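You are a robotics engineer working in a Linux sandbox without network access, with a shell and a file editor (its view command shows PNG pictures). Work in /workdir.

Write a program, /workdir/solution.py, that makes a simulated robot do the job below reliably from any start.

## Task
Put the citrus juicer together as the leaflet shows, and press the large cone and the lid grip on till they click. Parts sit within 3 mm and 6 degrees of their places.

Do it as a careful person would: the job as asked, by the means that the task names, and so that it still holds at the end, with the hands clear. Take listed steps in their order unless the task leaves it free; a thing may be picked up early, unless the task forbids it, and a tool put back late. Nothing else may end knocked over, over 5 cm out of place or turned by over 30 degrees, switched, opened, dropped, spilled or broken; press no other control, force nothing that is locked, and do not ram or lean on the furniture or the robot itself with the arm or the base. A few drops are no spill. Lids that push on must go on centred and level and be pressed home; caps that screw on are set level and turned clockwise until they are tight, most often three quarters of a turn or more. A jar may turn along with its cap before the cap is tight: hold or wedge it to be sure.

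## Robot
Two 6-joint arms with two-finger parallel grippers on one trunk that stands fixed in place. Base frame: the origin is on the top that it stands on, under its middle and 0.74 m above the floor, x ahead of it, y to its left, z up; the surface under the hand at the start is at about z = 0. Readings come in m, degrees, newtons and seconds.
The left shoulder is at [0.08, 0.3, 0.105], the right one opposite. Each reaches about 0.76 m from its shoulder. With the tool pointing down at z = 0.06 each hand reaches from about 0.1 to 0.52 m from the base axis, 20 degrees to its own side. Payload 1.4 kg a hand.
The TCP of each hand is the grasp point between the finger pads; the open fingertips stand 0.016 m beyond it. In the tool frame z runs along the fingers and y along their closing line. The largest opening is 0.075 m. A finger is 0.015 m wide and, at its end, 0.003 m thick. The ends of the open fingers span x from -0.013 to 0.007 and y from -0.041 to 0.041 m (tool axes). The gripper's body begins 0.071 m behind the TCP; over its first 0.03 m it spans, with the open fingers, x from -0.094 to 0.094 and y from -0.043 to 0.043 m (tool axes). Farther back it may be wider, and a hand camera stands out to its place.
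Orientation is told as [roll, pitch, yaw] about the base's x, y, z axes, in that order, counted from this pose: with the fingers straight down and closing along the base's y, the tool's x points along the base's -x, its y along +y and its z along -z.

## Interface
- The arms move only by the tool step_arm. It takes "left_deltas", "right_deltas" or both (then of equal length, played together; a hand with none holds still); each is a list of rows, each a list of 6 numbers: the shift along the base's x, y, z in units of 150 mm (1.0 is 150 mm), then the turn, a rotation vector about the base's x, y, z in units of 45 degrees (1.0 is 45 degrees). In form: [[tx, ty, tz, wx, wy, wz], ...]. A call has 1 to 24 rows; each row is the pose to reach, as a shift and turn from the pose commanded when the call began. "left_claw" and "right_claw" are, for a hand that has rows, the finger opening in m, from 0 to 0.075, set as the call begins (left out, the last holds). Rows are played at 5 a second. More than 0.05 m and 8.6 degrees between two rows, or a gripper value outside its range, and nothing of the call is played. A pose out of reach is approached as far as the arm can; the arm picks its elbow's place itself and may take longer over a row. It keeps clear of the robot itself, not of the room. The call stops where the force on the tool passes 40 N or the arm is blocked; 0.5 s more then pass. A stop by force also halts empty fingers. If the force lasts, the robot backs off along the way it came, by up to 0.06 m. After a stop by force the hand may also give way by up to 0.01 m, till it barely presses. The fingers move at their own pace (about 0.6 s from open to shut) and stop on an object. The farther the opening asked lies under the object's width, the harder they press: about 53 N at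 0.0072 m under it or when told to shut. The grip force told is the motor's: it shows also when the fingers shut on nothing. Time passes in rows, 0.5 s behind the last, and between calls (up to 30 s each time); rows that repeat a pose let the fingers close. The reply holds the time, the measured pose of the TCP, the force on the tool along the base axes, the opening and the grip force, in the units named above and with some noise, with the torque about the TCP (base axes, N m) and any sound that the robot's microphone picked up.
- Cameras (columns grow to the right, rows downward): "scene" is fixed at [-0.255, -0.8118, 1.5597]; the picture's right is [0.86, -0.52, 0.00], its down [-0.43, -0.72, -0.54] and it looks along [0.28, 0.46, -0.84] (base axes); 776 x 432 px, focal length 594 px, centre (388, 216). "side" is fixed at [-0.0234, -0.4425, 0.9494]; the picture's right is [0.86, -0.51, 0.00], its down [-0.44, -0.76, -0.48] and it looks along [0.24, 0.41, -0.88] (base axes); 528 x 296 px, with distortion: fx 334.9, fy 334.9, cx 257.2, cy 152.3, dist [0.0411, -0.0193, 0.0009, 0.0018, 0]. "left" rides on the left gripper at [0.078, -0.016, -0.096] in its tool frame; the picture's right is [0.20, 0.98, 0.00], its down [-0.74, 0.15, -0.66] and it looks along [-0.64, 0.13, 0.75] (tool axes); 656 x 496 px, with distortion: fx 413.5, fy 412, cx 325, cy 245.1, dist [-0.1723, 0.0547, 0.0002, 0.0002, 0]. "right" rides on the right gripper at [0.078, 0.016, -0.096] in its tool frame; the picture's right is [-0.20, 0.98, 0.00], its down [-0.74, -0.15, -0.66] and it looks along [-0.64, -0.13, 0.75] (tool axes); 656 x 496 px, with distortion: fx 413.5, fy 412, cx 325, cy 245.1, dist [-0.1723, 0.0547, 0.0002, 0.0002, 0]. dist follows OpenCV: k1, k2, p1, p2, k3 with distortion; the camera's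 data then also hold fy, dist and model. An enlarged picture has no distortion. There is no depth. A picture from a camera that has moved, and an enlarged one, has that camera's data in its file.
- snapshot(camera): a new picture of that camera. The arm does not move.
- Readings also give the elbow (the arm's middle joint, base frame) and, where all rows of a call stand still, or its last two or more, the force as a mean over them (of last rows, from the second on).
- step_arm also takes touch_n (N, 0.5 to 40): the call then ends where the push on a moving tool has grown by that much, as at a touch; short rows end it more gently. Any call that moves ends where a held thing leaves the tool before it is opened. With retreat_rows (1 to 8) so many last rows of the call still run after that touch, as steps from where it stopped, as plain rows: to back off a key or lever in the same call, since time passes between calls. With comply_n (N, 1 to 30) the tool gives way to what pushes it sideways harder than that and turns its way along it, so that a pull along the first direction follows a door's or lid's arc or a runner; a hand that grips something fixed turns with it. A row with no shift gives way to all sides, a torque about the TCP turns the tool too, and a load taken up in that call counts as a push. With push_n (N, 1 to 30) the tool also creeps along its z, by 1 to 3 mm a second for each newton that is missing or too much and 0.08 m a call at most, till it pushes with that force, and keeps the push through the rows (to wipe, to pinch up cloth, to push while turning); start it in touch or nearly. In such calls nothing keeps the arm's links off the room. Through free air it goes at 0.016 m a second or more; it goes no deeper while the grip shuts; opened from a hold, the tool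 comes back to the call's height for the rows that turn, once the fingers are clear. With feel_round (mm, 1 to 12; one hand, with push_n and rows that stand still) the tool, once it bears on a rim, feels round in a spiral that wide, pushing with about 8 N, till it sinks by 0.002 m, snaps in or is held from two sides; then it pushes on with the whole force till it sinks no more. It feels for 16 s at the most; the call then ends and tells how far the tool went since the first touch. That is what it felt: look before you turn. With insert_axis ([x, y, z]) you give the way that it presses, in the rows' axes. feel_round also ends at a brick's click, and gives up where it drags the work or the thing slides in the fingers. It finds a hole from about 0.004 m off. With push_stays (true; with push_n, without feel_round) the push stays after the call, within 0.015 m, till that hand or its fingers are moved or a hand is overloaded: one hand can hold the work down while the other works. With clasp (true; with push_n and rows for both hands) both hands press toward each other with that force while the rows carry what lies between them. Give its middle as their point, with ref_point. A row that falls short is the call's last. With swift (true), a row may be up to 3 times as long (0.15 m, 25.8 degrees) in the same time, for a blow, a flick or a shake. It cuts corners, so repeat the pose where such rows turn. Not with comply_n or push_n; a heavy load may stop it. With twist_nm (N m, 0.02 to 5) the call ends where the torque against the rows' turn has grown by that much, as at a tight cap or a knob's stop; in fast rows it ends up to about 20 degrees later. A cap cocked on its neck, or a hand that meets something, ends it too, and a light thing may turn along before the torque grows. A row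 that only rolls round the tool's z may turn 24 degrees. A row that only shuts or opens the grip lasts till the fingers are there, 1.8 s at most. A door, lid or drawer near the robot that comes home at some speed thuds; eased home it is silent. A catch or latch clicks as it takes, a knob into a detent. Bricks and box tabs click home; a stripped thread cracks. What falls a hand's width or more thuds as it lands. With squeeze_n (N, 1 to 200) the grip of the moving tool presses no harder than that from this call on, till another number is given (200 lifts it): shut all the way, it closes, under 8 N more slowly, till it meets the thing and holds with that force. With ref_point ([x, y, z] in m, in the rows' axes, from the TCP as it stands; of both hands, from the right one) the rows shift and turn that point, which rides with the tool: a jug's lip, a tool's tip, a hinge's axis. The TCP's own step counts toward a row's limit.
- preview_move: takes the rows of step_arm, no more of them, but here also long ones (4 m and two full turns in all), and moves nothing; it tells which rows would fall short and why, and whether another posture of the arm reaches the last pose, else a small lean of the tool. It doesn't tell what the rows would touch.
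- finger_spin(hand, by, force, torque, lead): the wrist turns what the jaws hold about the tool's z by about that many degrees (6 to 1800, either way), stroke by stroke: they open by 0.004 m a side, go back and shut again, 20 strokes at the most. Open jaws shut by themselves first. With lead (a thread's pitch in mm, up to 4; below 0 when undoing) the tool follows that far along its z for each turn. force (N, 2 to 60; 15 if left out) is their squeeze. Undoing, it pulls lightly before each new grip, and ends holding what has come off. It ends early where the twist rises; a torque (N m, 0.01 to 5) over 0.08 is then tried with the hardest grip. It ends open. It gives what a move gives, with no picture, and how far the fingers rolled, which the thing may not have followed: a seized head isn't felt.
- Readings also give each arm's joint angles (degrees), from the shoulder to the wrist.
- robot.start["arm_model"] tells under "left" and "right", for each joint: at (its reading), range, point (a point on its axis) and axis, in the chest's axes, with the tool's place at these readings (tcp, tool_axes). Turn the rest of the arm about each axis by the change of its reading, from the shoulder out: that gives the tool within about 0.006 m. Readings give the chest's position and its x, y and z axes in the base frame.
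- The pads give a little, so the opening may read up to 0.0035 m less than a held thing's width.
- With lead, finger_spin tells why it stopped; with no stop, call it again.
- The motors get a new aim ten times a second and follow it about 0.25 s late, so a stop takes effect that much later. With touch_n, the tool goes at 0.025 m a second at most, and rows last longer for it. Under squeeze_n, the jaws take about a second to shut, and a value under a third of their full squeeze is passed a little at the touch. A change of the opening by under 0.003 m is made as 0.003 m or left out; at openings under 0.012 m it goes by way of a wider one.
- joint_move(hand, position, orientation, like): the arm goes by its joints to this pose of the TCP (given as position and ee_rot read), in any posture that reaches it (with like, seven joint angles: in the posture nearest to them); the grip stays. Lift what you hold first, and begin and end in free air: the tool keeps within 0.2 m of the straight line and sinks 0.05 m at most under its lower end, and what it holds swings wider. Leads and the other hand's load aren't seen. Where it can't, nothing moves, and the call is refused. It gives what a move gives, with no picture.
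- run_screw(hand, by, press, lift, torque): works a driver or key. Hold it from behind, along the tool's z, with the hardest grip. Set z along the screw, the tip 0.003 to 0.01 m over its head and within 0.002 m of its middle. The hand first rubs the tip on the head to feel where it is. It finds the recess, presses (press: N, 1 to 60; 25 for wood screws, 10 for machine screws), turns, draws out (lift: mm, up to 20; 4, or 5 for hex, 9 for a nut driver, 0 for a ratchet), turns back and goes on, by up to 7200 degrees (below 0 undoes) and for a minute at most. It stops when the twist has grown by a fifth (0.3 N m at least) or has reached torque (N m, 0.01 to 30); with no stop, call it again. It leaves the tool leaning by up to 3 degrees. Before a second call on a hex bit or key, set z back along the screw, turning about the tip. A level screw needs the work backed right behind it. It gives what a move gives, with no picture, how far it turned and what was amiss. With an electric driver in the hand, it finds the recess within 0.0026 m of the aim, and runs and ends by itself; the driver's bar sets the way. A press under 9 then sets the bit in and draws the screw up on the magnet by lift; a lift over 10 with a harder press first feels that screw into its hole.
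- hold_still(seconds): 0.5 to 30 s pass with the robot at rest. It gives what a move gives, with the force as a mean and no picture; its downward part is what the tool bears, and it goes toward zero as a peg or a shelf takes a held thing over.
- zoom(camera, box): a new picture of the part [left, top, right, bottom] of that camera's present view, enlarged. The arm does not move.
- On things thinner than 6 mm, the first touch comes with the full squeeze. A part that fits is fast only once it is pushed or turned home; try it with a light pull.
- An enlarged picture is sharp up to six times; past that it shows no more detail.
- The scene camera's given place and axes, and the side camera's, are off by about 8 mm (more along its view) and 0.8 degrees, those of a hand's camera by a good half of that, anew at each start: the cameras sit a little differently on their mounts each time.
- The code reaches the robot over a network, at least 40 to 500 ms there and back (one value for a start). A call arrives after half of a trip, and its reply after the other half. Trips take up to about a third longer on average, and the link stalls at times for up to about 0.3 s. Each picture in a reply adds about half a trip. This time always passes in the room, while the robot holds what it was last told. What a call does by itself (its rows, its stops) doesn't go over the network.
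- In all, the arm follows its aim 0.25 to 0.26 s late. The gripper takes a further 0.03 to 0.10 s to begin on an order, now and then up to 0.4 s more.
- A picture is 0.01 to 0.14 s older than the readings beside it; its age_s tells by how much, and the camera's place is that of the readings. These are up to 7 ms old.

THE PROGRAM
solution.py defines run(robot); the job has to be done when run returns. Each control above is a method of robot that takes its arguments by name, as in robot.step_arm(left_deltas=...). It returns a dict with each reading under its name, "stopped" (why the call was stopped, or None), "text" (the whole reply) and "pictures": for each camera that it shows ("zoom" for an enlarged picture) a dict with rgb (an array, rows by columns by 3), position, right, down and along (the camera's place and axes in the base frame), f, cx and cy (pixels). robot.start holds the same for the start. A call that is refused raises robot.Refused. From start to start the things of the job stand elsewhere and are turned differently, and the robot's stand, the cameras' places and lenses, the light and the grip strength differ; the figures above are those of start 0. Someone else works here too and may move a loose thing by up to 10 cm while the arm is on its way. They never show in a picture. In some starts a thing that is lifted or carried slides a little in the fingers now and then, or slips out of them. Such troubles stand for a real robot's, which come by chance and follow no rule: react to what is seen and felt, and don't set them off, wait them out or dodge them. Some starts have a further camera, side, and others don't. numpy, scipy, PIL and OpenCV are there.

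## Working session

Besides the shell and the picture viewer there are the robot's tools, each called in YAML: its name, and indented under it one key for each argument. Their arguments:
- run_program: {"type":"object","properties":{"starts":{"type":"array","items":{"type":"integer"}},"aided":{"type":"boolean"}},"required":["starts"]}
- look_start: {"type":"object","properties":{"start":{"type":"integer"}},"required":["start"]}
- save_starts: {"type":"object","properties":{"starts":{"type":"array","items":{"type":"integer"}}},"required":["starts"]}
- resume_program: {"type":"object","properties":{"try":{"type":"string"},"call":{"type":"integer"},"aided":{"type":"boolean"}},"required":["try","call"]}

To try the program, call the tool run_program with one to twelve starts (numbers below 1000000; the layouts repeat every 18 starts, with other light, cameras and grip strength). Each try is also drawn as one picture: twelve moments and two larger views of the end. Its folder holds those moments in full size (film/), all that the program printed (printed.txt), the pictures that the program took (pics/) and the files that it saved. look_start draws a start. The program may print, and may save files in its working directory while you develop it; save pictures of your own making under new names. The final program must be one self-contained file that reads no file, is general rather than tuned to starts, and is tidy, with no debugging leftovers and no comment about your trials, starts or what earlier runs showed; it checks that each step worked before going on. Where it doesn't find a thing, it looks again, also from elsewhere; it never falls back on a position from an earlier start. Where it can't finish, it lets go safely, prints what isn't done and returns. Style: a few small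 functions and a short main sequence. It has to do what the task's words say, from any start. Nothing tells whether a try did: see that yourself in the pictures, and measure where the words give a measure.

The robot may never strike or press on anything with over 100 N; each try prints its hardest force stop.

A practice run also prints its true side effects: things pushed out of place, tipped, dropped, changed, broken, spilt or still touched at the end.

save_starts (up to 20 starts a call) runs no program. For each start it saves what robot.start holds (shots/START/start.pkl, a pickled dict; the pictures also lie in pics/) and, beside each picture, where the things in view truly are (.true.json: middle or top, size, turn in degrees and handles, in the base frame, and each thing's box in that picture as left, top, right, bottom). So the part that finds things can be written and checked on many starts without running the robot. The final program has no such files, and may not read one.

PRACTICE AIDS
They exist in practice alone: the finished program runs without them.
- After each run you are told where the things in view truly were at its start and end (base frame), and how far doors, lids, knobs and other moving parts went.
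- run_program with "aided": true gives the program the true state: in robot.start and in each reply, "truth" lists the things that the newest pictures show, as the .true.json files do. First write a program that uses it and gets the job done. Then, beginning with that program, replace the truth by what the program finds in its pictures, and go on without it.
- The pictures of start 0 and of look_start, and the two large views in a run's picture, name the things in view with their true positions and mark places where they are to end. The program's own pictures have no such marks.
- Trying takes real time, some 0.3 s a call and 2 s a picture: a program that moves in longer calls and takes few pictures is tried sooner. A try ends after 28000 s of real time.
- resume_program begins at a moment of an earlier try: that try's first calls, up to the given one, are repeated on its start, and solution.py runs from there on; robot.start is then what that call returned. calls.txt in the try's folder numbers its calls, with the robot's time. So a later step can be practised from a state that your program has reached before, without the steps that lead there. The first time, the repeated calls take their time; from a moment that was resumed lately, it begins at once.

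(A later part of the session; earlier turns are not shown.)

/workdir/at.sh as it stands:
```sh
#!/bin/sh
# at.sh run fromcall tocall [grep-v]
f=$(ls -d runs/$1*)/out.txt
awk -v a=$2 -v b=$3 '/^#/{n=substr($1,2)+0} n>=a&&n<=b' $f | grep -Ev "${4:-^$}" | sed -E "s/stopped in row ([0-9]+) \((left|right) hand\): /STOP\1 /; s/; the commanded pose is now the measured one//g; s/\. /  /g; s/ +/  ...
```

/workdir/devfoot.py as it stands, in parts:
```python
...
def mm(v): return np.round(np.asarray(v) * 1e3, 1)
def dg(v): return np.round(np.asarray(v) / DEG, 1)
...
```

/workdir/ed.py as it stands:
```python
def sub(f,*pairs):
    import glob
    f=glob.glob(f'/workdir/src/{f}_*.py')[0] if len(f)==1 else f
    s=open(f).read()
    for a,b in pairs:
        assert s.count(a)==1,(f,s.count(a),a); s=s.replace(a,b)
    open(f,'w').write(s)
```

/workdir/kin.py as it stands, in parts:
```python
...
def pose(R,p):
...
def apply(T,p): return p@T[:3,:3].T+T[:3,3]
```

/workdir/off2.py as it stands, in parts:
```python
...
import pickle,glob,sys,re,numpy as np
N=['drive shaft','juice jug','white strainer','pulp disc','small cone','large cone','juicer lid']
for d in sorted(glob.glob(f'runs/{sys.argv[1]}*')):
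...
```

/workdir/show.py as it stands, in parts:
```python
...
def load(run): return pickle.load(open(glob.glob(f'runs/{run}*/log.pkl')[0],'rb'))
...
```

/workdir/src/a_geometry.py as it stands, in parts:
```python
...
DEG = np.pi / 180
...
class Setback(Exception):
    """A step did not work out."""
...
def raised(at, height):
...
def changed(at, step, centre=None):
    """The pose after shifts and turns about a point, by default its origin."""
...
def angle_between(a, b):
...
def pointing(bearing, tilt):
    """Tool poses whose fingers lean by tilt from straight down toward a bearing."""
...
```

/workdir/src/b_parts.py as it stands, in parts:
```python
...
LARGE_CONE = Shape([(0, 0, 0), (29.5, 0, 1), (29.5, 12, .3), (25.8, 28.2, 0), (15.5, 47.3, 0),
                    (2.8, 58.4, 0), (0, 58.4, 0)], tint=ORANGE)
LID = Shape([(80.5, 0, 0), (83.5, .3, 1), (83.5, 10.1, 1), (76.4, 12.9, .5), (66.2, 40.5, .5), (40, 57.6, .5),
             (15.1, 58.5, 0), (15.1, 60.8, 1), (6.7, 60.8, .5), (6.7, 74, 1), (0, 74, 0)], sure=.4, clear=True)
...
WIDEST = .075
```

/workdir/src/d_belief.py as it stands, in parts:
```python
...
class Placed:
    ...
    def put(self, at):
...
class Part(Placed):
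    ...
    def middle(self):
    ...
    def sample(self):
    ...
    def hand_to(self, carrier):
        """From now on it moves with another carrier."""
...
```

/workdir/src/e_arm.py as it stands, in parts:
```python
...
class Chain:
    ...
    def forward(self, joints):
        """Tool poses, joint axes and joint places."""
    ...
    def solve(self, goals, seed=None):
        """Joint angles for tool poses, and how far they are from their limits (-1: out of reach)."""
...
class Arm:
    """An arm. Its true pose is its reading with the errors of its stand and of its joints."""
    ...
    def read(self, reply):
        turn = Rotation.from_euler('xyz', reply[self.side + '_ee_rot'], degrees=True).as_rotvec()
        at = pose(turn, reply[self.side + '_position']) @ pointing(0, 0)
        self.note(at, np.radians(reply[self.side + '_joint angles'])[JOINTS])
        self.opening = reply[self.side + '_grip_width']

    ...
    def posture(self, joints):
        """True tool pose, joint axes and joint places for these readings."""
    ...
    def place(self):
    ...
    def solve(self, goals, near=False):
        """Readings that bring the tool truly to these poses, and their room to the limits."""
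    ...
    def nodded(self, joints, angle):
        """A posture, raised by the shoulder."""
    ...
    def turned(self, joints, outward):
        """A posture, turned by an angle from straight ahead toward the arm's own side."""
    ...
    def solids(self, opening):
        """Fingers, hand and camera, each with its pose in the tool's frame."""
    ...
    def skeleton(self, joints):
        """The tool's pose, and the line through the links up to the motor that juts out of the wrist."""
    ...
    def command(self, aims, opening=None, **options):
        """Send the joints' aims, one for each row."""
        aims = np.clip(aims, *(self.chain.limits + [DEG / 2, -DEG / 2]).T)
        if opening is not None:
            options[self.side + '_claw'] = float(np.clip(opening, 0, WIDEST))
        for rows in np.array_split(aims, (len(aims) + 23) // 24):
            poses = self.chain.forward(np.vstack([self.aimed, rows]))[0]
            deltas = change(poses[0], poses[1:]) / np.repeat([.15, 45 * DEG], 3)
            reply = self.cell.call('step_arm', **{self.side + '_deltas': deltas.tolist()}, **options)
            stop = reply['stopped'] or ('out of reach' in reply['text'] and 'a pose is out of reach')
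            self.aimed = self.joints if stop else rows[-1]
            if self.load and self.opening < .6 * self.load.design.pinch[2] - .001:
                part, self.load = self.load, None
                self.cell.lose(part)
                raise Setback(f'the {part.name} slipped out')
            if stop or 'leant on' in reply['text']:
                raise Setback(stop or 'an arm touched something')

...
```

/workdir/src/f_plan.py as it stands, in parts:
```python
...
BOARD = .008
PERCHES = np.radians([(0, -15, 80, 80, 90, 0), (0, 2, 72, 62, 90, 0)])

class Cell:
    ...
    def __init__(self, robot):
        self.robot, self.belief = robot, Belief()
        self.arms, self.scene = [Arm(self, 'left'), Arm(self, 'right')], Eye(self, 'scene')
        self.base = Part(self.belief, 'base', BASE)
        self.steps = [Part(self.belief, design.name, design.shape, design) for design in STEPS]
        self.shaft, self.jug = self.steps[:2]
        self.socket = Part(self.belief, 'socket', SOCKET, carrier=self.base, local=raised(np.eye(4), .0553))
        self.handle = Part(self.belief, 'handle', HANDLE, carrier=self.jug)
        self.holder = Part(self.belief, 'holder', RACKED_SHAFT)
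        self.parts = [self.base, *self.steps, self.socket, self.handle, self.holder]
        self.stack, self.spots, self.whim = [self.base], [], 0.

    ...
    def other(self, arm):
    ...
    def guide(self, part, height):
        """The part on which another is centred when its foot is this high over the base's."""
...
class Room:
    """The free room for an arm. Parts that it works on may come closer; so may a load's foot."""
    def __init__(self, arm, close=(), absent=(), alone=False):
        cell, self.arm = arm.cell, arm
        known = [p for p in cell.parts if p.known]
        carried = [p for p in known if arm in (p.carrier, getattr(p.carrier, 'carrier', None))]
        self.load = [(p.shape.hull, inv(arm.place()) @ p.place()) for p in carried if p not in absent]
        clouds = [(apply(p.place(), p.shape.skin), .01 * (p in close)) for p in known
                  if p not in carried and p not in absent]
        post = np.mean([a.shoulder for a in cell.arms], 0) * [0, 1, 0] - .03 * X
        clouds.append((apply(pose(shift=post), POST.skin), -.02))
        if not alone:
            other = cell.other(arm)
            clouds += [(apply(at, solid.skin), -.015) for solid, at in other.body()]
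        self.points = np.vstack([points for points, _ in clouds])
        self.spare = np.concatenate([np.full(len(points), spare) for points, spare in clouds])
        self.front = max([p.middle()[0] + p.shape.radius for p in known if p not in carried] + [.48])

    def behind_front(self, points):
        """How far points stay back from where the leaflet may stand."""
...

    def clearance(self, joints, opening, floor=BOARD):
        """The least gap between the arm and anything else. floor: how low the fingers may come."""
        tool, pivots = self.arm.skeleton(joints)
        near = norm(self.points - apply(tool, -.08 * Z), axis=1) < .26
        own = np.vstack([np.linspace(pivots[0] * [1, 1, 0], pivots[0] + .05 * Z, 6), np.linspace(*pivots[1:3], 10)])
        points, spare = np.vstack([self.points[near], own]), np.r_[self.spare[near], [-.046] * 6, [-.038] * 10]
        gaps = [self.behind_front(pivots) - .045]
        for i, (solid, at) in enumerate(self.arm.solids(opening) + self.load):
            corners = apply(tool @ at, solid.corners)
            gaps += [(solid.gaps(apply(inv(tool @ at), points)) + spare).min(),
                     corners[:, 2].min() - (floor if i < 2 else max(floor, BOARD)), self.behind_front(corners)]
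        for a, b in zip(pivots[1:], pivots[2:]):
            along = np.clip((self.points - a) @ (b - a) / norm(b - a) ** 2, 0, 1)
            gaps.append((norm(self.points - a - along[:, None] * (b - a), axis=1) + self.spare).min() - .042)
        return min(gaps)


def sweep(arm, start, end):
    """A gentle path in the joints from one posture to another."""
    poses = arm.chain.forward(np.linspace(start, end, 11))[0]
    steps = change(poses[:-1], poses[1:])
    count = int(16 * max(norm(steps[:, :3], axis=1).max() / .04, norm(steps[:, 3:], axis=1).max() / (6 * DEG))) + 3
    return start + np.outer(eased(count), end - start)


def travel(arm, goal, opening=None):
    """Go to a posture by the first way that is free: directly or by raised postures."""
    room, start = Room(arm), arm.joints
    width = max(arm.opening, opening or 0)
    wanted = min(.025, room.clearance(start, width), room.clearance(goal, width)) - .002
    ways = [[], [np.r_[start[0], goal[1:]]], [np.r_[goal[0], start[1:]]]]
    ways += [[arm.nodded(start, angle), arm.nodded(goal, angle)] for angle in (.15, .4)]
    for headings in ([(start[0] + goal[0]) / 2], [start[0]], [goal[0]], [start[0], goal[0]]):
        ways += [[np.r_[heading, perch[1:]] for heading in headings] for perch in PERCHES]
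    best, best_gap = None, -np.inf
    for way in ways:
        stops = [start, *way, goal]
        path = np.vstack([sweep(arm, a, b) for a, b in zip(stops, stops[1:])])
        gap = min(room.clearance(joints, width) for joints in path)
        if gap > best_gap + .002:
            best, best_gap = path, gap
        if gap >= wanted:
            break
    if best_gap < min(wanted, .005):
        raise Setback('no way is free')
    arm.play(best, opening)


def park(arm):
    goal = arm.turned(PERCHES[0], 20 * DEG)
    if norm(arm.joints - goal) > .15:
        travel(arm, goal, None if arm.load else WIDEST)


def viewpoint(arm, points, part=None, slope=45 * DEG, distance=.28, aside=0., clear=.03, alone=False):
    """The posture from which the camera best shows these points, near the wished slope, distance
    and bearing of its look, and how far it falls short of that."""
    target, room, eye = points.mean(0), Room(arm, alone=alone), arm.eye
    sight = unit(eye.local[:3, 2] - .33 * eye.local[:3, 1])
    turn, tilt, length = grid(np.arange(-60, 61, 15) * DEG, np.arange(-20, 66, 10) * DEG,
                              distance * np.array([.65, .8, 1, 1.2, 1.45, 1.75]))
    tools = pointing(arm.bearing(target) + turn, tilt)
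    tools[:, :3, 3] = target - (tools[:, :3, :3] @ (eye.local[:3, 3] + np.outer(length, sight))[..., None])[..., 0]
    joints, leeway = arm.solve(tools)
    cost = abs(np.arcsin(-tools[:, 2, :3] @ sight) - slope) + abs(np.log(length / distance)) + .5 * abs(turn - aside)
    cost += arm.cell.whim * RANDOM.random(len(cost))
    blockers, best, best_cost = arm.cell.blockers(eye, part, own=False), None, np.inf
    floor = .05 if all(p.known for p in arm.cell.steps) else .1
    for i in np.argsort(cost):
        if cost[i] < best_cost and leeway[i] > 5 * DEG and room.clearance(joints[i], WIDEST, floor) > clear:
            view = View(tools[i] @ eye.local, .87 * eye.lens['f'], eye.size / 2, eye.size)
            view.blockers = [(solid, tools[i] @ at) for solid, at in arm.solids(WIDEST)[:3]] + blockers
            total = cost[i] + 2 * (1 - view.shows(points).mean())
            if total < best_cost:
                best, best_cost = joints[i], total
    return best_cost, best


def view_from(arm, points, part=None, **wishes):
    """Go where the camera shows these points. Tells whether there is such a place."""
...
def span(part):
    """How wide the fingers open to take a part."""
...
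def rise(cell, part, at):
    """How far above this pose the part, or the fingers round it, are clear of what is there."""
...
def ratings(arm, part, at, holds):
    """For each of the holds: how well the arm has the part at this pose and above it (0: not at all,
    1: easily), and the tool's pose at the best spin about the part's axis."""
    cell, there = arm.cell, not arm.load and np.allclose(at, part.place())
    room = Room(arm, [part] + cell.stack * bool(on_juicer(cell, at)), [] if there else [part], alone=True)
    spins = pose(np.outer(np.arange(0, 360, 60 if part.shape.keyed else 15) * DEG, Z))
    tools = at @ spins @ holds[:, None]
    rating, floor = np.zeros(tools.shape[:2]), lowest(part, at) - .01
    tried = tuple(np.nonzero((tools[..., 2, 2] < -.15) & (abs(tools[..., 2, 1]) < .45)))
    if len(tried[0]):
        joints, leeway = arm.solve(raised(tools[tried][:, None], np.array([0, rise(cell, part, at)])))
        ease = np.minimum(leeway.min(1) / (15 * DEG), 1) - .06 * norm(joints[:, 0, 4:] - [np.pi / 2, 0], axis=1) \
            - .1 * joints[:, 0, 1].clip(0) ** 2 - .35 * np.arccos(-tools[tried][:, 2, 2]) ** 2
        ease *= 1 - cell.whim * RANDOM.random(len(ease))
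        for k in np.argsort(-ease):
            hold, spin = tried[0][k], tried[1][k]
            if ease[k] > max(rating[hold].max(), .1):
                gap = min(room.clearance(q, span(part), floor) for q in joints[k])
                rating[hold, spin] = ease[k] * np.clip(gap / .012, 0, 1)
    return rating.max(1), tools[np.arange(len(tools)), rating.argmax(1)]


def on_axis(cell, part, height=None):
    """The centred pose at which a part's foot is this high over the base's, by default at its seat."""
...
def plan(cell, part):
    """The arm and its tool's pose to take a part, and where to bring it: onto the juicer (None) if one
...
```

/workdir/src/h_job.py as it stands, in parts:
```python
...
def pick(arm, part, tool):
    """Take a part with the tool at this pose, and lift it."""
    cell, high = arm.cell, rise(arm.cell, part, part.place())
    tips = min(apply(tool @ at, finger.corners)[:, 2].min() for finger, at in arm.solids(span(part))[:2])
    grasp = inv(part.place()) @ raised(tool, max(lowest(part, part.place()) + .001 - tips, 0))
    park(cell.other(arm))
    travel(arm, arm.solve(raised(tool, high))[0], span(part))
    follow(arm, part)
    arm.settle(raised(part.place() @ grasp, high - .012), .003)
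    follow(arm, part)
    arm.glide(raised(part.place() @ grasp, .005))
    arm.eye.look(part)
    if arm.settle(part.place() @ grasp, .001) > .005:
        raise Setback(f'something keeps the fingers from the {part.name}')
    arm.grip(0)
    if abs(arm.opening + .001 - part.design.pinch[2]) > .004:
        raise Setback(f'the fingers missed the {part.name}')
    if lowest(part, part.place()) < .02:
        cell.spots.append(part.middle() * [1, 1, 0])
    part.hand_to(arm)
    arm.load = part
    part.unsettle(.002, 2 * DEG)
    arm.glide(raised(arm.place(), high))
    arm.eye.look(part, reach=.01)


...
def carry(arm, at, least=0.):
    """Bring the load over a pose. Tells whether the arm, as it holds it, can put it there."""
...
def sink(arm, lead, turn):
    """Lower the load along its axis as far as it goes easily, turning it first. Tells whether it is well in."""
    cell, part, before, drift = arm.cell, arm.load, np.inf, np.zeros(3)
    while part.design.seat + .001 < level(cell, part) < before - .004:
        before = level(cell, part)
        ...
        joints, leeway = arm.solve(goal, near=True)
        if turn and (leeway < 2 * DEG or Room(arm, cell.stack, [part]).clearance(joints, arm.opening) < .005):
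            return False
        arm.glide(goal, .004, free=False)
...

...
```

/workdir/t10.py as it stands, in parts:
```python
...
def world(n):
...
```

```bash
cd /workdir && W=170 ./at.sh 025_start95 444 448 '^ *p[0-9]+ . (shaft|small)' | head; cat t10.py | head -40; cat > t37.py <<'E'
from t21 import *
from scipy.spatial import cKDTree
import sys
def rd(r,side):
    turn = Rotation.from_euler('xyz', r[side + '_ee_rot'], degrees=True).as_rotvec()
    return pose(turn, r[side + '_position']) @ pointing(0, 0)
def go(run,n0,n1,side='right'):
    L=load(run); C={e[1]:e for e in L if e[0]=='call'}
    tr=lambda n,name:[t for t in C[n][4]['truth'] if t['name']==name][0]
    t=tr(n0,'juicer lid'); lid=pose(shift=np.array(t['centre'])-Z*.037); T0=rd(C[n0][4],side); loc=inv(T0)@lid
    c=tr(n0,'large cone'); cone=apply(pose(shift=np.array(c['centre'])-Z*.0292),LARGE_CONE.skin); tree=cKDTree(cone)
    cur=T0
    for n in range(n0+1,n1+1):
        if C[n][2]!='step_arm': continue
        rows=np.array(C[n][3][side+'_deltas'])*np.repeat([.15,45*DEG],3)
        for i,row in enumerate(rows):
            at=changed(cur,row); p=apply(at@loc,LID.skin); l=at@loc
            print(n,i,mm(l[:3,3]),'tilt',dg(angle_between(l[:3,2],Z)),'low',mm(p[:,2].min()),'gap',mm(tree.query(p)[0].min()))
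        cur=at; l=rd(C[n][4],side)@loc; print('  read',mm(l[:3,3]),dg(angle_between(l[:3,2],Z)),'true',tr(n,'juicer lid')['centre'],tr(n,'juicer lid')['tilt'])
go('025_start90',403,406); go('025_start95',444,447)
E
python t37.py
```

```text
#444 t989 r n9 [443.4 -182.9 116.8] F [0 0 -2] w 12.5 
 p180 r lid: ok 0.42 inn [-0.3 1.1 0] 0.3 err [-5.8 -3.2 6.2] tilt 0.4/1
== insert right
#446 t994 r n15 [472.9 -100.8 274.7] F [-3 -3 -5] w 12.5 
#447 t998 r n15 [398.8 1 303.3] F [0 0 0] w 12.5 load [3.7 -1 218.7] [-0.2 0] 
#448 t1004 l n22 [273.5 102.4 290.7] F [1 1 0] w 74.9 
 p181 l strainer: ok 0.79 inn [-1.9 -1.6 2.2] 0.2 err [-5.8 0.7 5.3] tilt 0.7/0 true [0 -2 119.5]
 p182 l large cone: NO 0.12 inn [-1 0.8 -0.2] 0.0 err [-9 8.6 -11.8] tilt 0.5/7 true [4 -10 159.3]
 p182 l strainer: ok 0.81 inn [0.7 -1.1 2.3] 0.2 err [-4.7 0.7 4.8] tilt 0.5/0 true [0 -2 119.5]
 p182 l lid: ok 0.39 inn [1.1 -1.1 3] 1.0 err [-5.7 2.1 4.3] tilt 1.6/1 true [3 -4 218.5]
import pickle,glob,sys,time,json
exec(''.join(open(f).read() for f in sorted(glob.glob('src/[a-h]_*.py'))))
exec(open('devfoot.py').read().split('def wrap')[0])
np.set_printoptions(precision=2,suppress=True,linewidth=200)
def world(n):
    st=pickle.load(open(f'shots/{n}/start.pkl','rb')); T={}
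    for f in glob.glob(f'shots/{n}/pics/*.true.json'):
        d=json.load(open(f)); d=d if isinstance(d,list) else d.get('things',d)
        for o in d: T[o['name']]=o
    class R: start=st
    cell=Cell(R)
    for p in [cell.base,*cell.steps]:
        t=T[TNAME[p.name]]; p.local=truepose(t)
        if t['tilt']>25: p.local=pose(shift=np.r_[t['centre'][:2],0])@p.shape.resting(t['tilt']*DEG,t['yaw']*DEG)
    cell.handle.local=np.eye(4); cell.holder.shape=HOLDER; cell.holder.local=cell.shaft.place()
    return cell
if __name__=='__main__':
  for n in map(int,sys.argv[1:]):
    cell=world(n); out=[]; t0=time.time()
    for part in cell.steps:
        o=part.name.split()[0][:5]
        for _ in range(4):
            arm,take,end=plan(cell,part); cell.spots.append(part.middle()*[1,1,0])
            o+=f" {arm.side[0]}{np.degrees(np.arccos(-take[2,2])):.0f}"
            if end is None: break
            o+=f' -> {end[:2,3]} {end[:3,2]}'; part.local=end
        out.append(o)
        part.local=on_axis(cell,part); cell.stack.append(part)
    print(n,cell.base.place()[:2,3],' | '.join(out),round(time.time()-t0))
405 0 [ 443.  -210.    36.5] tilt 1.1 low 35.0 gap 133.6
405 1 [ 445.1 -209.5   50.9] tilt 3.3 low 46.3 gap 127.2
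405 2 [ 446.9 -209.1   68.8] tilt 6.0 low 60.3 gap 117.7
405 3 [ 447.7 -208.9   83.3] tilt 8.2 low 71.7 gap 110.6
405 4 [ 447.9 -208.8   88.8] tilt 9.0 low 76.0 gap 108.2
405 5 [ 447.8 -203.9   83.5] tilt 7.4 low 73.1 gap 106.1
405 6 [ 449.5 -197.7   90.8] tilt 7.4 low 80.3 gap 97.7
405 7 [ 451.4 -186.   102.6] tilt 7.5 low 92.0 gap 83.2
405 8 [ 452.8 -170.2  118.2] tilt 7.6 low 107.4 gap 64.6
405 9 [ 452.6 -151.3  136.8] tilt 7.8 low 125.8 gap 45.3
405 10 [ 450.2 -130.1  157.2] tilt 7.9 low 146.0 gap 24.9
405 11 [ 444.9 -108.   178.4] tilt 8.1 low 167.0 gap 10.4
405 12 [436.9 -86.3 199.2] tilt 8.3 low 187.5 gap 4.5
405 13 [426.5 -66.2 218.5] tilt 8.4 low 206.6 gap 21.8
  read [437.  -70.1 228. ] 10.9 true [0.431, -0.079, 0.263] 10
406 0 [414.8 -48.7 235.6] tilt 8.6 low 223.4 gap 48.0
406 1 [403.  -34.3 249.8] tilt 8.7 low 237.4 gap 71.2
406 2 [392.2 -23.3 260.8] tilt 8.9 low 248.3 gap 89.3
406 3 [383.6 -15.6 268.7] tilt 9.0 low 256.0 gap 98.5
406 4 [378.1 -11.1 273.3] tilt 9.0 low 260.6 gap 99.1
406 5 [376.2  -9.6 274.9] tilt 9.0 low 262.1 gap 99.0
406 6 [378.   -7.9 268.9] tilt 8.2 low 257.3 gap 94.4
406 7 [382.4  -3.8 253.1] tilt 6.0 low 244.6 gap 82.8
406 8 [387.3   0.8 233.3] tilt 3.4 low 228.5 gap 69.0
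406 9 [390.7   4.  217. ] tilt 1.5 low 215.0 gap 60.5
406 10 [391.9   5.1 210.8] tilt 1.1 low 209.3 gap 57.4
406 11 [391.9   5.1 210.8] tilt 1.1 low 209.3 gap 57.4
406 12 [391.9   5.1 210.8] tilt 1.1 low 209.3 gap 57.4
406 13 [393.6   3.9 213.2] tilt 1.3 low 211.4 gap 60.2
  read [397.4   3.3 219.3] 2.0 true [0.398, -0.004, 0.255] 0
446 0 [ 456.2 -181.5   27.9] tilt 0.9 low 26.7 gap 124.3
446 1 [ 455.4 -181.    24.9] tilt 1.7 low 22.5 gap 125.6
446 2 [ 456.9 -178.2   28.7] tilt 2.0 low 25.9 gap 121.5
446 3 [ 459.4 -173.7   34.9] tilt 2.4 low 31.6 gap 114.7
446 4 [ 462.5 -167.7   43.6] tilt 2.9 low 39.5 gap 105.8
446 5 [ 466.1 -160.5   54.3] tilt 3.4 low 49.6 gap 95.1
446 6 [ 469.7 -152.5   67. ] tilt 3.8 low 61.6 gap 83.4
446 7 [ 473.3 -144.1   81.3] tilt 4.2 low 75.4 gap 72.0
446 8 [ 476.4 -135.4   96.7] tilt 4.4 low 90.5 gap 58.4
446 9 [ 479.  -126.7  112.7] tilt 4.4 low 106.5 gap 44.1
446 10 [ 480.8 -118.4  128.9] tilt 4.3 low 122.8 gap 32.4
446 11 [ 481.7 -110.6  144.6] tilt 4.1 low 138.9 gap 25.7
446 12 [ 481.9 -103.3  159.6] tilt 3.9 low 154.2 gap 19.7
446 13 [481.5 -96.8 173.2] tilt 3.7 low 168.0 gap 16.9
446 14 [480.5 -91.1 185.2] tilt 3.7 low 180.0 gap 16.1
  read [ 492.7 -100.   190.6] 4.5 true [0.488, -0.101, 0.226] 3
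447 0 [479.2 -86.3 195.3] tilt 4.0 low 189.8 gap 16.0
447 1 [477.9 -82.5 203.4] tilt 4.3 low 197.3 gap 16.4
447 2 [476.8 -79.7 209.2] tilt 4.7 low 202.7 gap 17.4
447 3 [476.1 -78.  212.7] tilt 4.9 low 205.8 gap 18.7
447 4 [475.8 -77.5 213.9] tilt 5.0 low 206.9 gap 19.0
447 5 [471.5 -69.7 213.9] tilt 5.0 low 206.9 gap 13.6
447 6 [464.  -56.6 213.9] tilt 5.0 low 206.9 gap 6.2
447 7 [452.4 -38.3 213.9] tilt 5.0 low 206.9 gap 14.6
447 8 [438.5 -18.5 213.9] tilt 5.0 low 206.9 gap 31.0
447 9 [425.2  -1.3 213.9] tilt 5.0 low 206.9 gap 49.3
447 10 [415.5  10.2 213.9] tilt 5.0 low 206.9 gap 60.3
447 11 [412.   14.2 213.9] tilt 5.0 low 206.9 gap 62.0
447 12 [412.   14.2 213.9] tilt 5.0 low 206.9 gap 62.0
447 13 [412.   14.2 213.9] tilt 5.0 low 206.9 gap 62.0
447 14 [414.8  10.6 216.3] tilt 5.2 low 208.9 gap 61.8
  read [417.5  11.9 221.7] 4.0 true [0.412, 0.005, 0.256] 1
```

```bash
cd /workdir && cat > t38.py <<'E'
# offline: true gaps on the ways that travel picks
from t10 import *
from scipy.spatial import cKDTree
PATHS=[]
def play(self,path,opening=None,free=True):
    PATHS.append(np.vstack([self.joints,path])); self.joints=path[-1]
    if opening is not None: self.opening=opening
Arm.play=play
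def gap(arm,path):
    room=Room(arm); dense=np.vstack([np.linspace(a,b,4)[:-1] for a,b in zip(path,path[1:])]); tools=arm.posture(dense[0])[0]
    P=arm.chain.forward(dense)[0][:,:3,3]; far=np.minimum(norm(P-P[0],axis=1),norm(P-P[-1],axis=1))>.05
    tree=cKDTree(np.vstack([apply(p.place(),p.shape.skin) for p in arm.cell.parts if p.known and p is not arm.load and p.carrier is not arm.load and p is not arm.cell.holder]))
    g=[tree.query(apply(arm.posture(q)[0]@arm.load.local,arm.load.shape.skin))[0].min() for q in dense[far]]
    return min(g) if g else 1
for n in map(int,sys.argv[1:]):
    cell=world(n); out=[]; t0=time.time()
    for a in cell.arms: a.joints=a.turned(PERCHES[0],20*DEG)
    for part in cell.steps:
        o=part.name.split()[-1][:4]
        try:
          for _ in range(4):
            arm,tool,end=plan(cell,part); cell.spots.append(part.middle()*[1,1,0])
            if end is None: break
            part.local=end
          park(cell.other(arm)); high=rise(cell,part,part.place()); travel(arm,arm.solve(raised(tool,high))[0],span(part)); n1=len(PATHS[-1])
          part.put(raised(part.place(),high)); part.hand_to(arm); arm.load=part; arm.opening=part.design.pinch[2]
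          carry(arm,on_axis(cell,part)); o+=f" {gap(arm,PATHS[-1])*1e3:.0f}/{len(PATHS[-1])}"
          w=cell.other(arm); view_from(w,np.vstack([part.sample(),cell.guide(part,part.design.entry).sample()]),part,slope=25*DEG,distance=.3)
        except Setback as e: o+=' !'+str(e)
        part.hand_to(None); arm.load=None; part.local=on_axis(cell,part); cell.stack.append(part); out.append(o)
    print(n,' | '.join(out),round(time.time()-t0),'rows',sum(map(len,PATHS))); PATHS.clear()
E
ls shots | tr '\n' ' '; echo; (python t38.py 0 5 8 9 14 16 > v/old.txt 2>&1); cat v/old.txt
python - <<'E'
from ed import sub
s=open('src/f_plan.py').read()
a=s.index('def travel('); b=s.index('def park(')
s=s[:a]+'''def ways(arm, start, goal):
    """Paths between two postures: the direct one, then ones by more and more raised postures."""
    corners = [[start, goal], [np.r_[start[0], goal[1:]], goal], [start, np.r_[goal[0], start[1:]]]]
    routes = [[arm.nodded(joints, angle) for joints in route] for angle in (0, .15, .4) for route in corners]
    for headings in ([(start[0] + goal[0]) / 2], [start[0]], [goal[0]], [start[0], goal[0]]):
        routes += [[np.r_[heading, perch[1:]] for heading in headings] for perch in PERCHES]
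    for route in routes:
        stops = [start, *route, goal]
        yield np.vstack([sweep(arm, a, b) for a, b in zip(stops, stops[1:]) if (a != b).any()] + [goal])


def travel(arm, goal, opening=None):
    """Go to a posture by the first way that leaves ample room, or else by the one that leaves most.
    The farther the tool is from both ends, the more room it should have."""
    room, ends, width = Room(arm), np.array([arm.joints, goal]), max(arm.opening, opening or 0)
    gaps = np.array([room.clearance(joints, width) for joints in ends])
    least, best, best_share = min(.007, *gaps) - .002, None, -.05
    for path in ways(arm, *ends):
        tools = arm.chain.forward(np.vstack([ends, path]))[0][:, :3, 3]
        ample = np.minimum((gaps + .4 * norm(tools[2:, None] - tools[:2], axis=2)).min(1), .04)
        share = ((np.array([room.clearance(joints, width) for joints in path]) - least) / (ample - least)).min()
        if share > best_share + .05:
            best, best_share = path, share
        if share > .8:
            break
    if best is None:
        raise Setback('no way is free')
    arm.play(best, opening)


'''+s[b:]
open('src/f_plan.py','w').write(s)
E
python t38.py 0 5 8 9 14 16
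```

```text
0 1 10 11 12 13 14 15 16 17 2 3 4 5 6 7 8 9 
0 shaf 51/13 | jug 17/23 | coll 30/25 | stra 15/32 | disc 15/22 | cone 72/28 | cone 40/33 | lid 2/26 | grip 33/32 36 rows 852
5 shaf 52/13 | jug 17/24 | coll 40/32 | stra 15/30 | disc 15/20 | cone 38/25 | cone 13/18 | lid 37/35 | grip 33/49 89 rows 884
8 shaf 29/12 | jug 19/27 | coll 30/20 | stra 15/32 | disc 15/21 | cone 38/24 | cone 26/21 | lid 15/23 | grip 33/32 35 rows 893
9 shaf 56/19 | jug 14/24 | coll 17/25 | stra 21/26 | disc 15/22 | cone 38/28 | cone 42/26 | lid 32/37 | grip 1/45 32 rows 852
14 shaf 34/12 | jug 15/31 | coll 27/48 | stra 15/28 | disc 15/23 | cone 38/21 | cone 40/33 | lid 59/35 | grip 37/26 33 rows 997
16 shaf 42/16 | jug 15/37 | coll 33/22 | stra 17/21 | disc 15/21 | cone 38/20 | cone 39/28 | lid 53/35 | grip 72/34 31 rows 869
Still running in the background as job /tmp/bash_jobs.1000/2570b96e9f37 (pid 4120).
```

```bash
cat /tmp/bash_jobs.1000/2570b96e9f37/stdout | tail -6; cat /tmp/bash_jobs.1000/2570b96e9f37/stderr | tail
```

```text
0 shaf 51/14 | jug 69/34 | coll 58/30 | stra 59/38 | disc 65/30 | cone 72/29 | cone 86/32 | lid 20/29 | grip 64/31 37 rows 951
5 shaf 52/14 | jug 69/39 | coll 40/33 | stra 66/34 | disc 15/21 | cone 86/36 | cone 72/29 | lid 21/29 | grip 65/56 107 rows 1022
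8 shaf 74/23 | jug 69/38 | coll 45/27 | stra 61/39 | disc 66/30 | cone 38/25 | cone 85/32 | lid 50/31 | grip 55/34 46 rows 1041
9 shaf 56/20 | jug 69/43 | coll 69/34 | stra 65/52 | disc 59/30 | cone 61/31 | cone 72/28 | lid 32/38 | grip 46/54 47 rows 1002
14 shaf 71/27 | jug 53/39 | coll 71/57 | stra 37/32 | disc 37/35 | cone 38/22 | cone 63/37 | lid 59/36 | grip 63/38 58 rows 1101
16 shaf 77/26 | jug 65/44 | coll 66/30 | stra 39/30 | disc 33/27 | cone 38/21 | cone 74/34 | lid 53/36 | grip 66/43 51 rows 994
```

```bash
cd /workdir && cat > t39.py <<'E'
import sys; sys.argv=sys.argv[:1]
exec(open('t38.py').read())
for n,k in ((0,7),(5,4)):
    cell=world(n)
    for a in cell.arms: a.joints=a.turned(PERCHES[0],20*DEG)
    for part in cell.steps[:k]: part.local=on_axis(cell,part); cell.stack.append(part)
    part=cell.steps[k]; arm,tool,end=plan(cell,part); high=rise(cell,part,part.place()); travel(arm,arm.solve(raised(tool,high))[0],span(part))
    part.put(raised(part.place(),high)); part.hand_to(arm); arm.load=part; arm.opening=part.design.pinch[2]; start=arm.joints
    carry(arm,on_axis(cell,part)); goal=arm.joints; arm.joints=start; room=Room(arm); ends=np.array([start,goal]); width=arm.opening
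    gaps = np.array([room.clearance(joints, width) for joints in ends]); least=min(.007,*gaps)-.002; print(mm(gaps))
    for path in ways(arm,*ends):
        tools = arm.chain.forward(np.vstack([ends, path]))[0][:, :3, 3]
        ample = np.minimum((gaps + .4 * norm(tools[2:, None] - tools[:2], axis=2)).min(1), .04); c=np.array([room.clearance(joints, width) for joints in path])
        sh=(c-least)/(ample-least); i=sh.argmin(); print(len(path),round(sh[i],2),i,mm(c[i]),mm(ample[i]),mm(tools[2+i]),'true',round(gap(arm,np.vstack([start,path]))*1e3))
E
python t39.py
```

```text
[-5.8 15.3]
16 -0.17 7 -15.9 40.0 [444.2 -89.9 222.6] true 1
25 -0.35 3 -16.7 17.3 [ 465.9 -207.2  164.8] true 15
23 -0.5 6 -31.6 40.0 [372.7 -71.1 114.8] true 0
26 0.18 8 -0.3 32.8 [ 438.  -178.8  205.5] true 2
31 -0.13 2 -9.7 6.7 [ 450.5 -209.8  143. ] true 24
26 -0.51 18 -32.2 40.0 [369.  -23.  222.8] true 0
34 0.44 4 8.3 28.6 [ 425.5 -214.7  200. ] true 17
38 0.1 2 -6.5 5.3 [ 446.1 -210.6  141.1] true 22
29 0.29 14 6.2 40.0 [ 360.2 -110.9  257.1] true 7
25 0.16 5 -1.1 34.6 [ 391.2 -184.   200. ] true 1
19 0.02 4 -7.0 30.0 [ 439.8 -168.4  192.8] true 1
28 0.52 6 16.9 40.0 [ 385.8 -225.6  222.7] true 20
23 0.31 2 -2.5 9.7 [ 447.4 -210.6  152.2] true 15
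25 -0.07 5 -10.8 37.7 [ 385.6 -153.3  190.2] true 0
19 -0.3 6 -22.3 40.0 [ 410.7 -104.7  216.4] true 1
34 0.47 27 14.8 40.0 [320.6 -69.8 305.1] true 18
26 0.31 2 -2.5 9.7 [ 447.4 -210.6  152.2] true 9
[15.6 15. ]
13 -0.4 8 -4.5 28.7 [423.4  34.5 180.1] true 0
20 0.27 5 14.5 40.0 [492.7 178.1 165.9] true 15
19 -0.64 6 -17.5 40.0 [394.   55.2  59.5] true 0
23 -0.17 9 -1.0 40.0 [454.4 121.9 174.7] true 2
27 0.23 5 13.0 40.0 [485.2 181.1 177.2] true 56
22 -0.57 17 -7.2 26.5 [402.8  17.7 171.3] true 0
32 0.23 5 13.1 40.0 [455.6 192.5 178. ] true 56
35 0.24 6 13.4 40.0 [476.2 184.3 198.1] true 56
28 0.23 5 13.1 40.0 [455.6 192.5 178. ] true 21
29 0.02 6 5.8 40.0 [405.1 170.7 179.1] true 26
23 -0.0 5 5.0 40.0 [454.7 152.8 163.2] true 10
31 0.23 6 13.2 40.0 [415.6 203.3 179.1] true 45
25 0.23 5 13.2 40.0 [465.  189.9 177.4] true 41
29 -0.13 6 0.4 40.0 [400.7 142.6 167.7] true 2
22 -0.27 6 -4.5 40.0 [433.5 108.6 177.4] true 1
37 0.23 6 13.2 40.0 [415.6 203.3 179.1] true 48
29 0.23 5 13.2 40.0 [465.  189.9 177.4] true 57
```

```bash
cd /workdir && python - <<'E'
from ed import sub
s=open('src/f_plan.py').read()
a=s.index('    def clearance(self'); b=s.index('def sweep(')
s=s[:a]+'''    def gaps(self, joints, opening, floor=BOARD):
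        """How far the arm and its load stay from the parts, the rest of the robot, the arm itself,
        the table and the front. floor: how low the fingers may come."""
        tool, pivots = self.arm.skeleton(joints)
        near, apart = norm(self.points - apply(tool, -.08 * Z), axis=1) < .26, np.ones(len(self.points))
        own = np.vstack([np.linspace(pivots[0] * [1, 1, 0], pivots[0] + .05 * Z, 6), np.linspace(*pivots[1:3], 10)])
        gaps = [(1, 1, self.behind_front(pivots) - .045)]
        for i, (solid, at) in enumerate(self.arm.solids(opening) + self.load):
            corners, back = apply(tool @ at, solid.corners), inv(tool @ at)
            apart[near] = np.minimum(apart[near], solid.gaps(apply(back, self.points[near])))
            gaps.append(((solid.gaps(apply(back, own)) - np.repeat([.046, .038], [6, 10])).min(),
                         corners[:, 2].min() - (floor if i < 2 else max(floor, BOARD)), self.behind_front(corners)))
        for a, b in zip(pivots[1:], pivots[2:]):
            along = np.clip((self.points - a) @ (b - a) / norm(b - a) ** 2, 0, 1)
            apart = np.minimum(apart, norm(self.points - a - along[:, None] * (b - a), axis=1) - .042)
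        return np.r_[[(apart + self.spare)[group].min(initial=1) for group in (self.spare >= 0, self.spare < 0)],
                     np.min(gaps, 0)]


'''+s[b:]
a=s.index('def travel('); b=s.index('def park(')
s=s[:a]+'''def travel(arm, goal, opening=None):
    """Go to a posture by the first way that leaves ample room, or else by the one that leaves most.
    The farther the tool is from both ends, the more room it should have."""
    room, ends, width = Room(arm), np.array([arm.joints, goal]), max(arm.opening, opening or 0)
    at_ends = np.array([room.gaps(joints, width) for joints in ends])
    least, best, best_cost = np.minimum(at_ends.min(0), .007) - .002, None, np.inf
    for path in ways(arm, *ends):
        tools = arm.chain.forward(np.vstack([ends, path]))[0][:, :3, 3]
        ample = np.minimum((at_ends + .4 * norm(tools[2:, None] - tools[:2], axis=2)[..., None]).min(1), AMPLE)
        lack = ((ample - [room.gaps(joints, width) for joints in path]) / (ample - least)).max(0).clip(0)
        if lack.max() < 1 and norm(lack) < best_cost - .05:
            best, best_cost = path, norm(lack)
        if best_cost < .2:
            break
    if best is None:
        raise Setback('no way is free')
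    arm.play(best, opening)


'''+s[b:]
open('src/f_plan.py','w').write(s)
sub('f',("PERCHES = ","AMPLE = np.array([.04, .025, .02, .02, .015])\nPERCHES = "),
("self.stack, self.spots, self.whim = [self.base], [], 0.","self.stack, self.spots, self.front, self.whim = [self.base], [], .48, 0."),
("if p not in carried] + [.48])","if p not in carried] + [cell.front])"),
("room.clearance(joints[i], WIDEST, floor) > clear","room.gaps(joints[i], WIDEST, floor).min() > clear"),
("gap = min(room.clearance(q, span(part), floor) for q in joints[k])","gap = min(room.gaps(q, span(part), floor).min() for q in joints[k])"))
sub('h',("Room(arm, cell.stack, [part]).clearance(joints, arm.opening) < .005","Room(arm, cell.stack, [part]).gaps(joints, arm.opening).min() < .005"),
("""        cell.spots.append(part.middle() * [1, 1, 0])
""","""        cell.spots.append(part.middle() * [1, 1, 0])
        cell.front = max(cell.front, part.middle()[0] + part.shape.radius)
"""))
sub('t38.py',("cell.spots.append(part.middle()*[1,1,0])","cell.spots.append(part.middle()*[1,1,0]); cell.front=max(cell.front,part.middle()[0]+part.shape.radius)"))
E
grep -n clearance src/*.py; export OMP_NUM_THREADS=1; (timeout 560 python t38.py 0 5 8 9 1 3 4 > v/n1.txt 2>&1 &  timeout 560 python t38.py 14 16 2 6 7 10 11 12 13 15 17 > v/n2.txt 2>&1; wait); cat v/n1.txt v/n2.txt
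```

```text
0 shaf 51/14 | jug 69/34 | coll 58/30 | stra 67/29 | disc 65/30 | cone 72/29 | cone 86/32 | lid 15/26 | grip 64/31 42 rows 946
5 shaf 52/14 | jug 69/35 | coll 40/33 | stra 66/34 | disc 15/21 | cone 88/32 | cone 72/29 | lid 21/29 | grip 65/56 112 rows 989
8 shaf 74/23 | jug 69/38 | coll 45/27 | stra 44/32 | disc 66/30 | cone 38/25 | cone 85/32 | lid 50/31 | grip 55/34 56 rows 1018
9 shaf 56/20 | jug 69/43 | coll 69/34 | stra 65/37 | disc 59/30 | cone 61/31 | cone 72/28 | lid 32/38 | grip 63/56 53 rows 989
1 shaf 81/24 | jug 68/40 | coll 43/27 | stra 58/38 | disc 15/20 | cone 66/29 | cone 81/30 | lid 34/31 | grip 64/62 92 rows 1014
3 shaf 78/25 | jug 67/41 | coll 46/28 | stra 54/40 | disc 63/30 | cone 62/31 | cone 80/32 | lid 59/32 | grip 56/34 53 rows 1015
4 shaf 52/14 | jug 67/39 | coll 67/32 | stra 63/42 | disc 63/29 | cone 86/28 | cone 74/30 | lid 38/30 | grip 61/35 40 rows 957
14 shaf 63/23 | jug 53/39 | coll 71/57 | stra 37/32 | disc 37/35 | cone 38/22 | cone 63/37 | lid 59/36 | grip 63/38 54 rows 1107
16 shaf 77/26 | jug 62/37 | coll 66/30 | stra 69/31 | disc 33/27 | cone 38/21 | cone 74/34 | lid 53/36 | grip 66/35 44 rows 968
2 shaf 79/23 | jug 66/36 | coll 68/32 | stra 69/43 | disc 63/29 | cone 89/35 | cone 76/31 | lid 63/32 | grip 62/33 43 rows 996
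6 shaf 48/24 | jug 61/36 | coll 66/31 | stra 48/32 | disc 39/26 | cone 84/31 | cone 65/29 | lid 17/35 | grip 62/35 54 rows 1002
7 shaf 79/30 | jug 61/34 | coll 60/28 | stra 70/29 | disc 37/27 | cone 86/27 | cone 70/30 | lid 46/33 | grip 67/36 50 rows 948
10 shaf 58/20 | jug 69/31 | coll 73/37 | stra 68/32 | disc 15/23 | cone 62/29 | cone 85/32 | lid 48/35 | grip 65/34 46 rows 915
11 shaf 36/15 | jug 61/34 | coll 60/30 | stra 70/33 | disc 15/20 | cone 38/27 | cone 68/30 | lid 54/36 | grip 67/35 54 rows 964
12 shaf 44/12 | jug 67/31 | coll 47/38 | stra 54/33 | disc 61/29 | cone 88/29 | cone 71/30 | lid 69/31 | grip 64/34 65 rows 958
13 shaf 52/15 | jug 66/43 | coll 70/37 | stra 65/36 | disc 15/22 | cone 60/29 | cone 81/29 | lid 50/34 | grip 68/36 41 rows 950
15 shaf 50/14 | jug 67/38 | coll 68/31 | stra 62/39 | disc 63/29 | cone 51/28 | cone 82/33 | lid 66/33 | grip 65/32 46 rows 952
17 shaf 56/16 | jug 69/32 | coll 66/31 | stra 69/34 | disc 15/23 | cone 88/32 | cone 75/28 | lid 58/32 | grip 65/32 39 rows 897
```

```bash
cd /workdir && cat > t39.py <<'E'
import sys; sys.argv=sys.argv[:1]
exec(open('t38.py').read())
for n,k in ((0,7),(5,4)):
    cell=world(n)
    for a in cell.arms: a.joints=a.turned(PERCHES[0],20*DEG)
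    for part in cell.steps[:k]: cell.front=max(cell.front,part.middle()[0]+part.shape.radius); part.local=on_axis(cell,part); cell.stack.append(part)
    part=cell.steps[k]; cell.front=max(cell.front,part.middle()[0]+part.shape.radius); arm,tool,end=plan(cell,part); high=rise(cell,part,part.place()); travel(arm,arm.solve(raised(tool,high))[0],span(part))
    part.put(raised(part.place(),high)); part.hand_to(arm); arm.load=part; arm.opening=part.design.pinch[2]; start=arm.joints
    carry(arm,on_axis(cell,part)); goal=arm.joints; arm.joints=start; room=Room(arm); ends=np.array([start,goal]); width=arm.opening
    at_ends = np.array([room.gaps(joints, width) for joints in ends]); least=np.minimum(at_ends.min(0), .007) - .002; print(mm(at_ends),room.front,dg(ends))
    for path in ways(arm,*ends):
        tools = arm.chain.forward(np.vstack([ends, path]))[0][:, :3, 3]
        ample = np.minimum((at_ends + .4 * norm(tools[2:, None] - tools[:2], axis=2)[..., None]).min(1), AMPLE); c=np.array([room.gaps(joints, width) for joints in path])
        lack=(ample-c)/(ample-least); i=lack[:,0].argmax(); print(len(path),lack.max(0).clip(0),i,mm(c[i,0]),mm(ample[i,0]),mm(tools[2+i]),'true',round(gap(arm,np.vstack([start,path]))*1e3))
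E
python t39.py
```

```text
[[ 13.4 218.9 140.1  28.3  42.7]
 [ 15.3 192.1 108.8 209.5 152.2]] 0.5285 [[ 12.6  -3.9 119.7  19.2  88.3  -1.7]
 [ 41.7  16.3  54.2  64.5  91.2   1.2]]
16 [1.6 0.  0.  0.  0. ] 7 -15.9 40.0 [444.2 -89.9 222.6] true 1
25 [0.71 0.   0.   0.   0.  ] 4 15.1 40.0 [ 476.2 -205.7  188.4] true 15
23 [2.1 0.  0.  0.  0. ] 17 -23.4 30.8 [392.4  -5.5 257.3] true 0
26 [1.15 0.   0.   0.   0.  ] 8 -0.3 40.0 [ 438.  -178.8  205.5] true 2
31 [0.75 0.   0.   0.   0.  ] 4 13.8 40.0 [ 465.8 -207.5  188.2] true 24
26 [2.06 0.   0.   0.   0.  ] 18 -32.2 40.0 [369.  -23.  222.8] true 0
34 [0.9 0.  0.  0.  0. ] 4 8.3 40.0 [ 425.5 -214.7  200. ] true 17
38 [0.83 0.   0.   0.   0.  ] 4 10.8 40.0 [ 455.8 -209.2  185.5] true 22
29 [0.97 0.   0.   0.   0.  ] 14 6.2 40.0 [ 360.2 -110.9  257.1] true 7
25 [1.17 0.   0.   0.   0.  ] 5 -1.1 40.0 [ 391.2 -184.   200. ] true 1
19 [1.34 0.   0.   0.   0.  ] 4 -7.0 40.0 [ 439.8 -168.4  192.8] true 1
28 [0.84 0.   0.   0.   0.  ] 4 10.5 40.0 [ 415.2 -218.2  177.4] true 20
23 [0.85 0.   0.   0.   0.  ] 4 10.1 40.0 [ 451.9 -210.6  205.6] true 15
25 [1.45 0.   0.   0.   0.  ] 5 -10.8 40.0 [ 385.6 -153.3  190.2] true 0
19 [1.78 0.   0.   0.   0.  ] 6 -22.3 40.0 [ 410.7 -104.7  216.4] true 1
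34 [0.84 0.   0.   0.   0.  ] 4 10.5 40.0 [ 415.2 -218.2  177.4] true 18
26 [0.89 0.   0.   0.   0.  ] 17 8.8 40.0 [358.5 -59.2 290.7] true 9
[[ 15.6 218.   66.   30.4 112. ]
 [ 15.  197.8  41.4 170.5 217.1]] 0.5875 [[ 15.2  15.3 104.5  30.2  90.1   0.2]
 [ 39.1  24.6  59.5  66.1  86.5  -6. ]]
13 [1.4 0.  0.  0.  0. ] 8 -4.5 28.7 [423.4  34.5 180.1] true 0
20 [0.73 0.   0.   0.   0.  ] 5 14.5 40.0 [492.7 178.1 165.9] true 15
19 [1.64 0.   0.   0.   0.  ] 6 -17.5 40.0 [394.   55.2  59.5] true 0
23 [1.17 0.   0.   0.   0.  ] 9 -1.0 40.0 [454.4 121.9 174.7] true 2
27 [0.77 0.   0.   0.   0.  ] 5 13.0 40.0 [485.2 181.1 177.2] true 56
22 [1.57 0.   0.   0.   0.  ] 17 -7.2 26.5 [402.8  17.7 171.3] true 0
32 [0.77 0.   0.   0.   0.  ] 5 13.1 40.0 [455.6 192.5 178. ] true 56
35 [0.76 0.   0.   0.   0.  ] 6 13.4 40.0 [476.2 184.3 198.1] true 56
28 [0.77 0.   0.   0.   0.  ] 5 13.1 40.0 [455.6 192.5 178. ] true 21
29 [0.98 0.   0.44 0.   0.  ] 6 5.8 40.0 [405.1 170.7 179.1] true 26
23 [1. 0. 0. 0. 0.] 5 5.0 40.0 [454.7 152.8 163.2] true 10
31 [0.77 0.   0.44 0.   0.  ] 6 13.2 40.0 [415.6 203.3 179.1] true 45
25 [0.77 0.   0.   0.   0.  ] 5 13.2 40.0 [465.  189.9 177.4] true 41
29 [1.13 0.   0.62 0.   0.  ] 6 0.4 40.0 [400.7 142.6 167.7] true 2
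22 [1.27 0.   0.   0.   0.  ] 6 -4.5 40.0 [433.5 108.6 177.4] true 1
37 [0.77 0.   0.44 0.   0.  ] 6 13.2 40.0 [415.6 203.3 179.1] true 48
29 [0.77 0.   0.   0.   0.  ] 5 13.2 40.0 [465.  189.9 177.4] true 57
```

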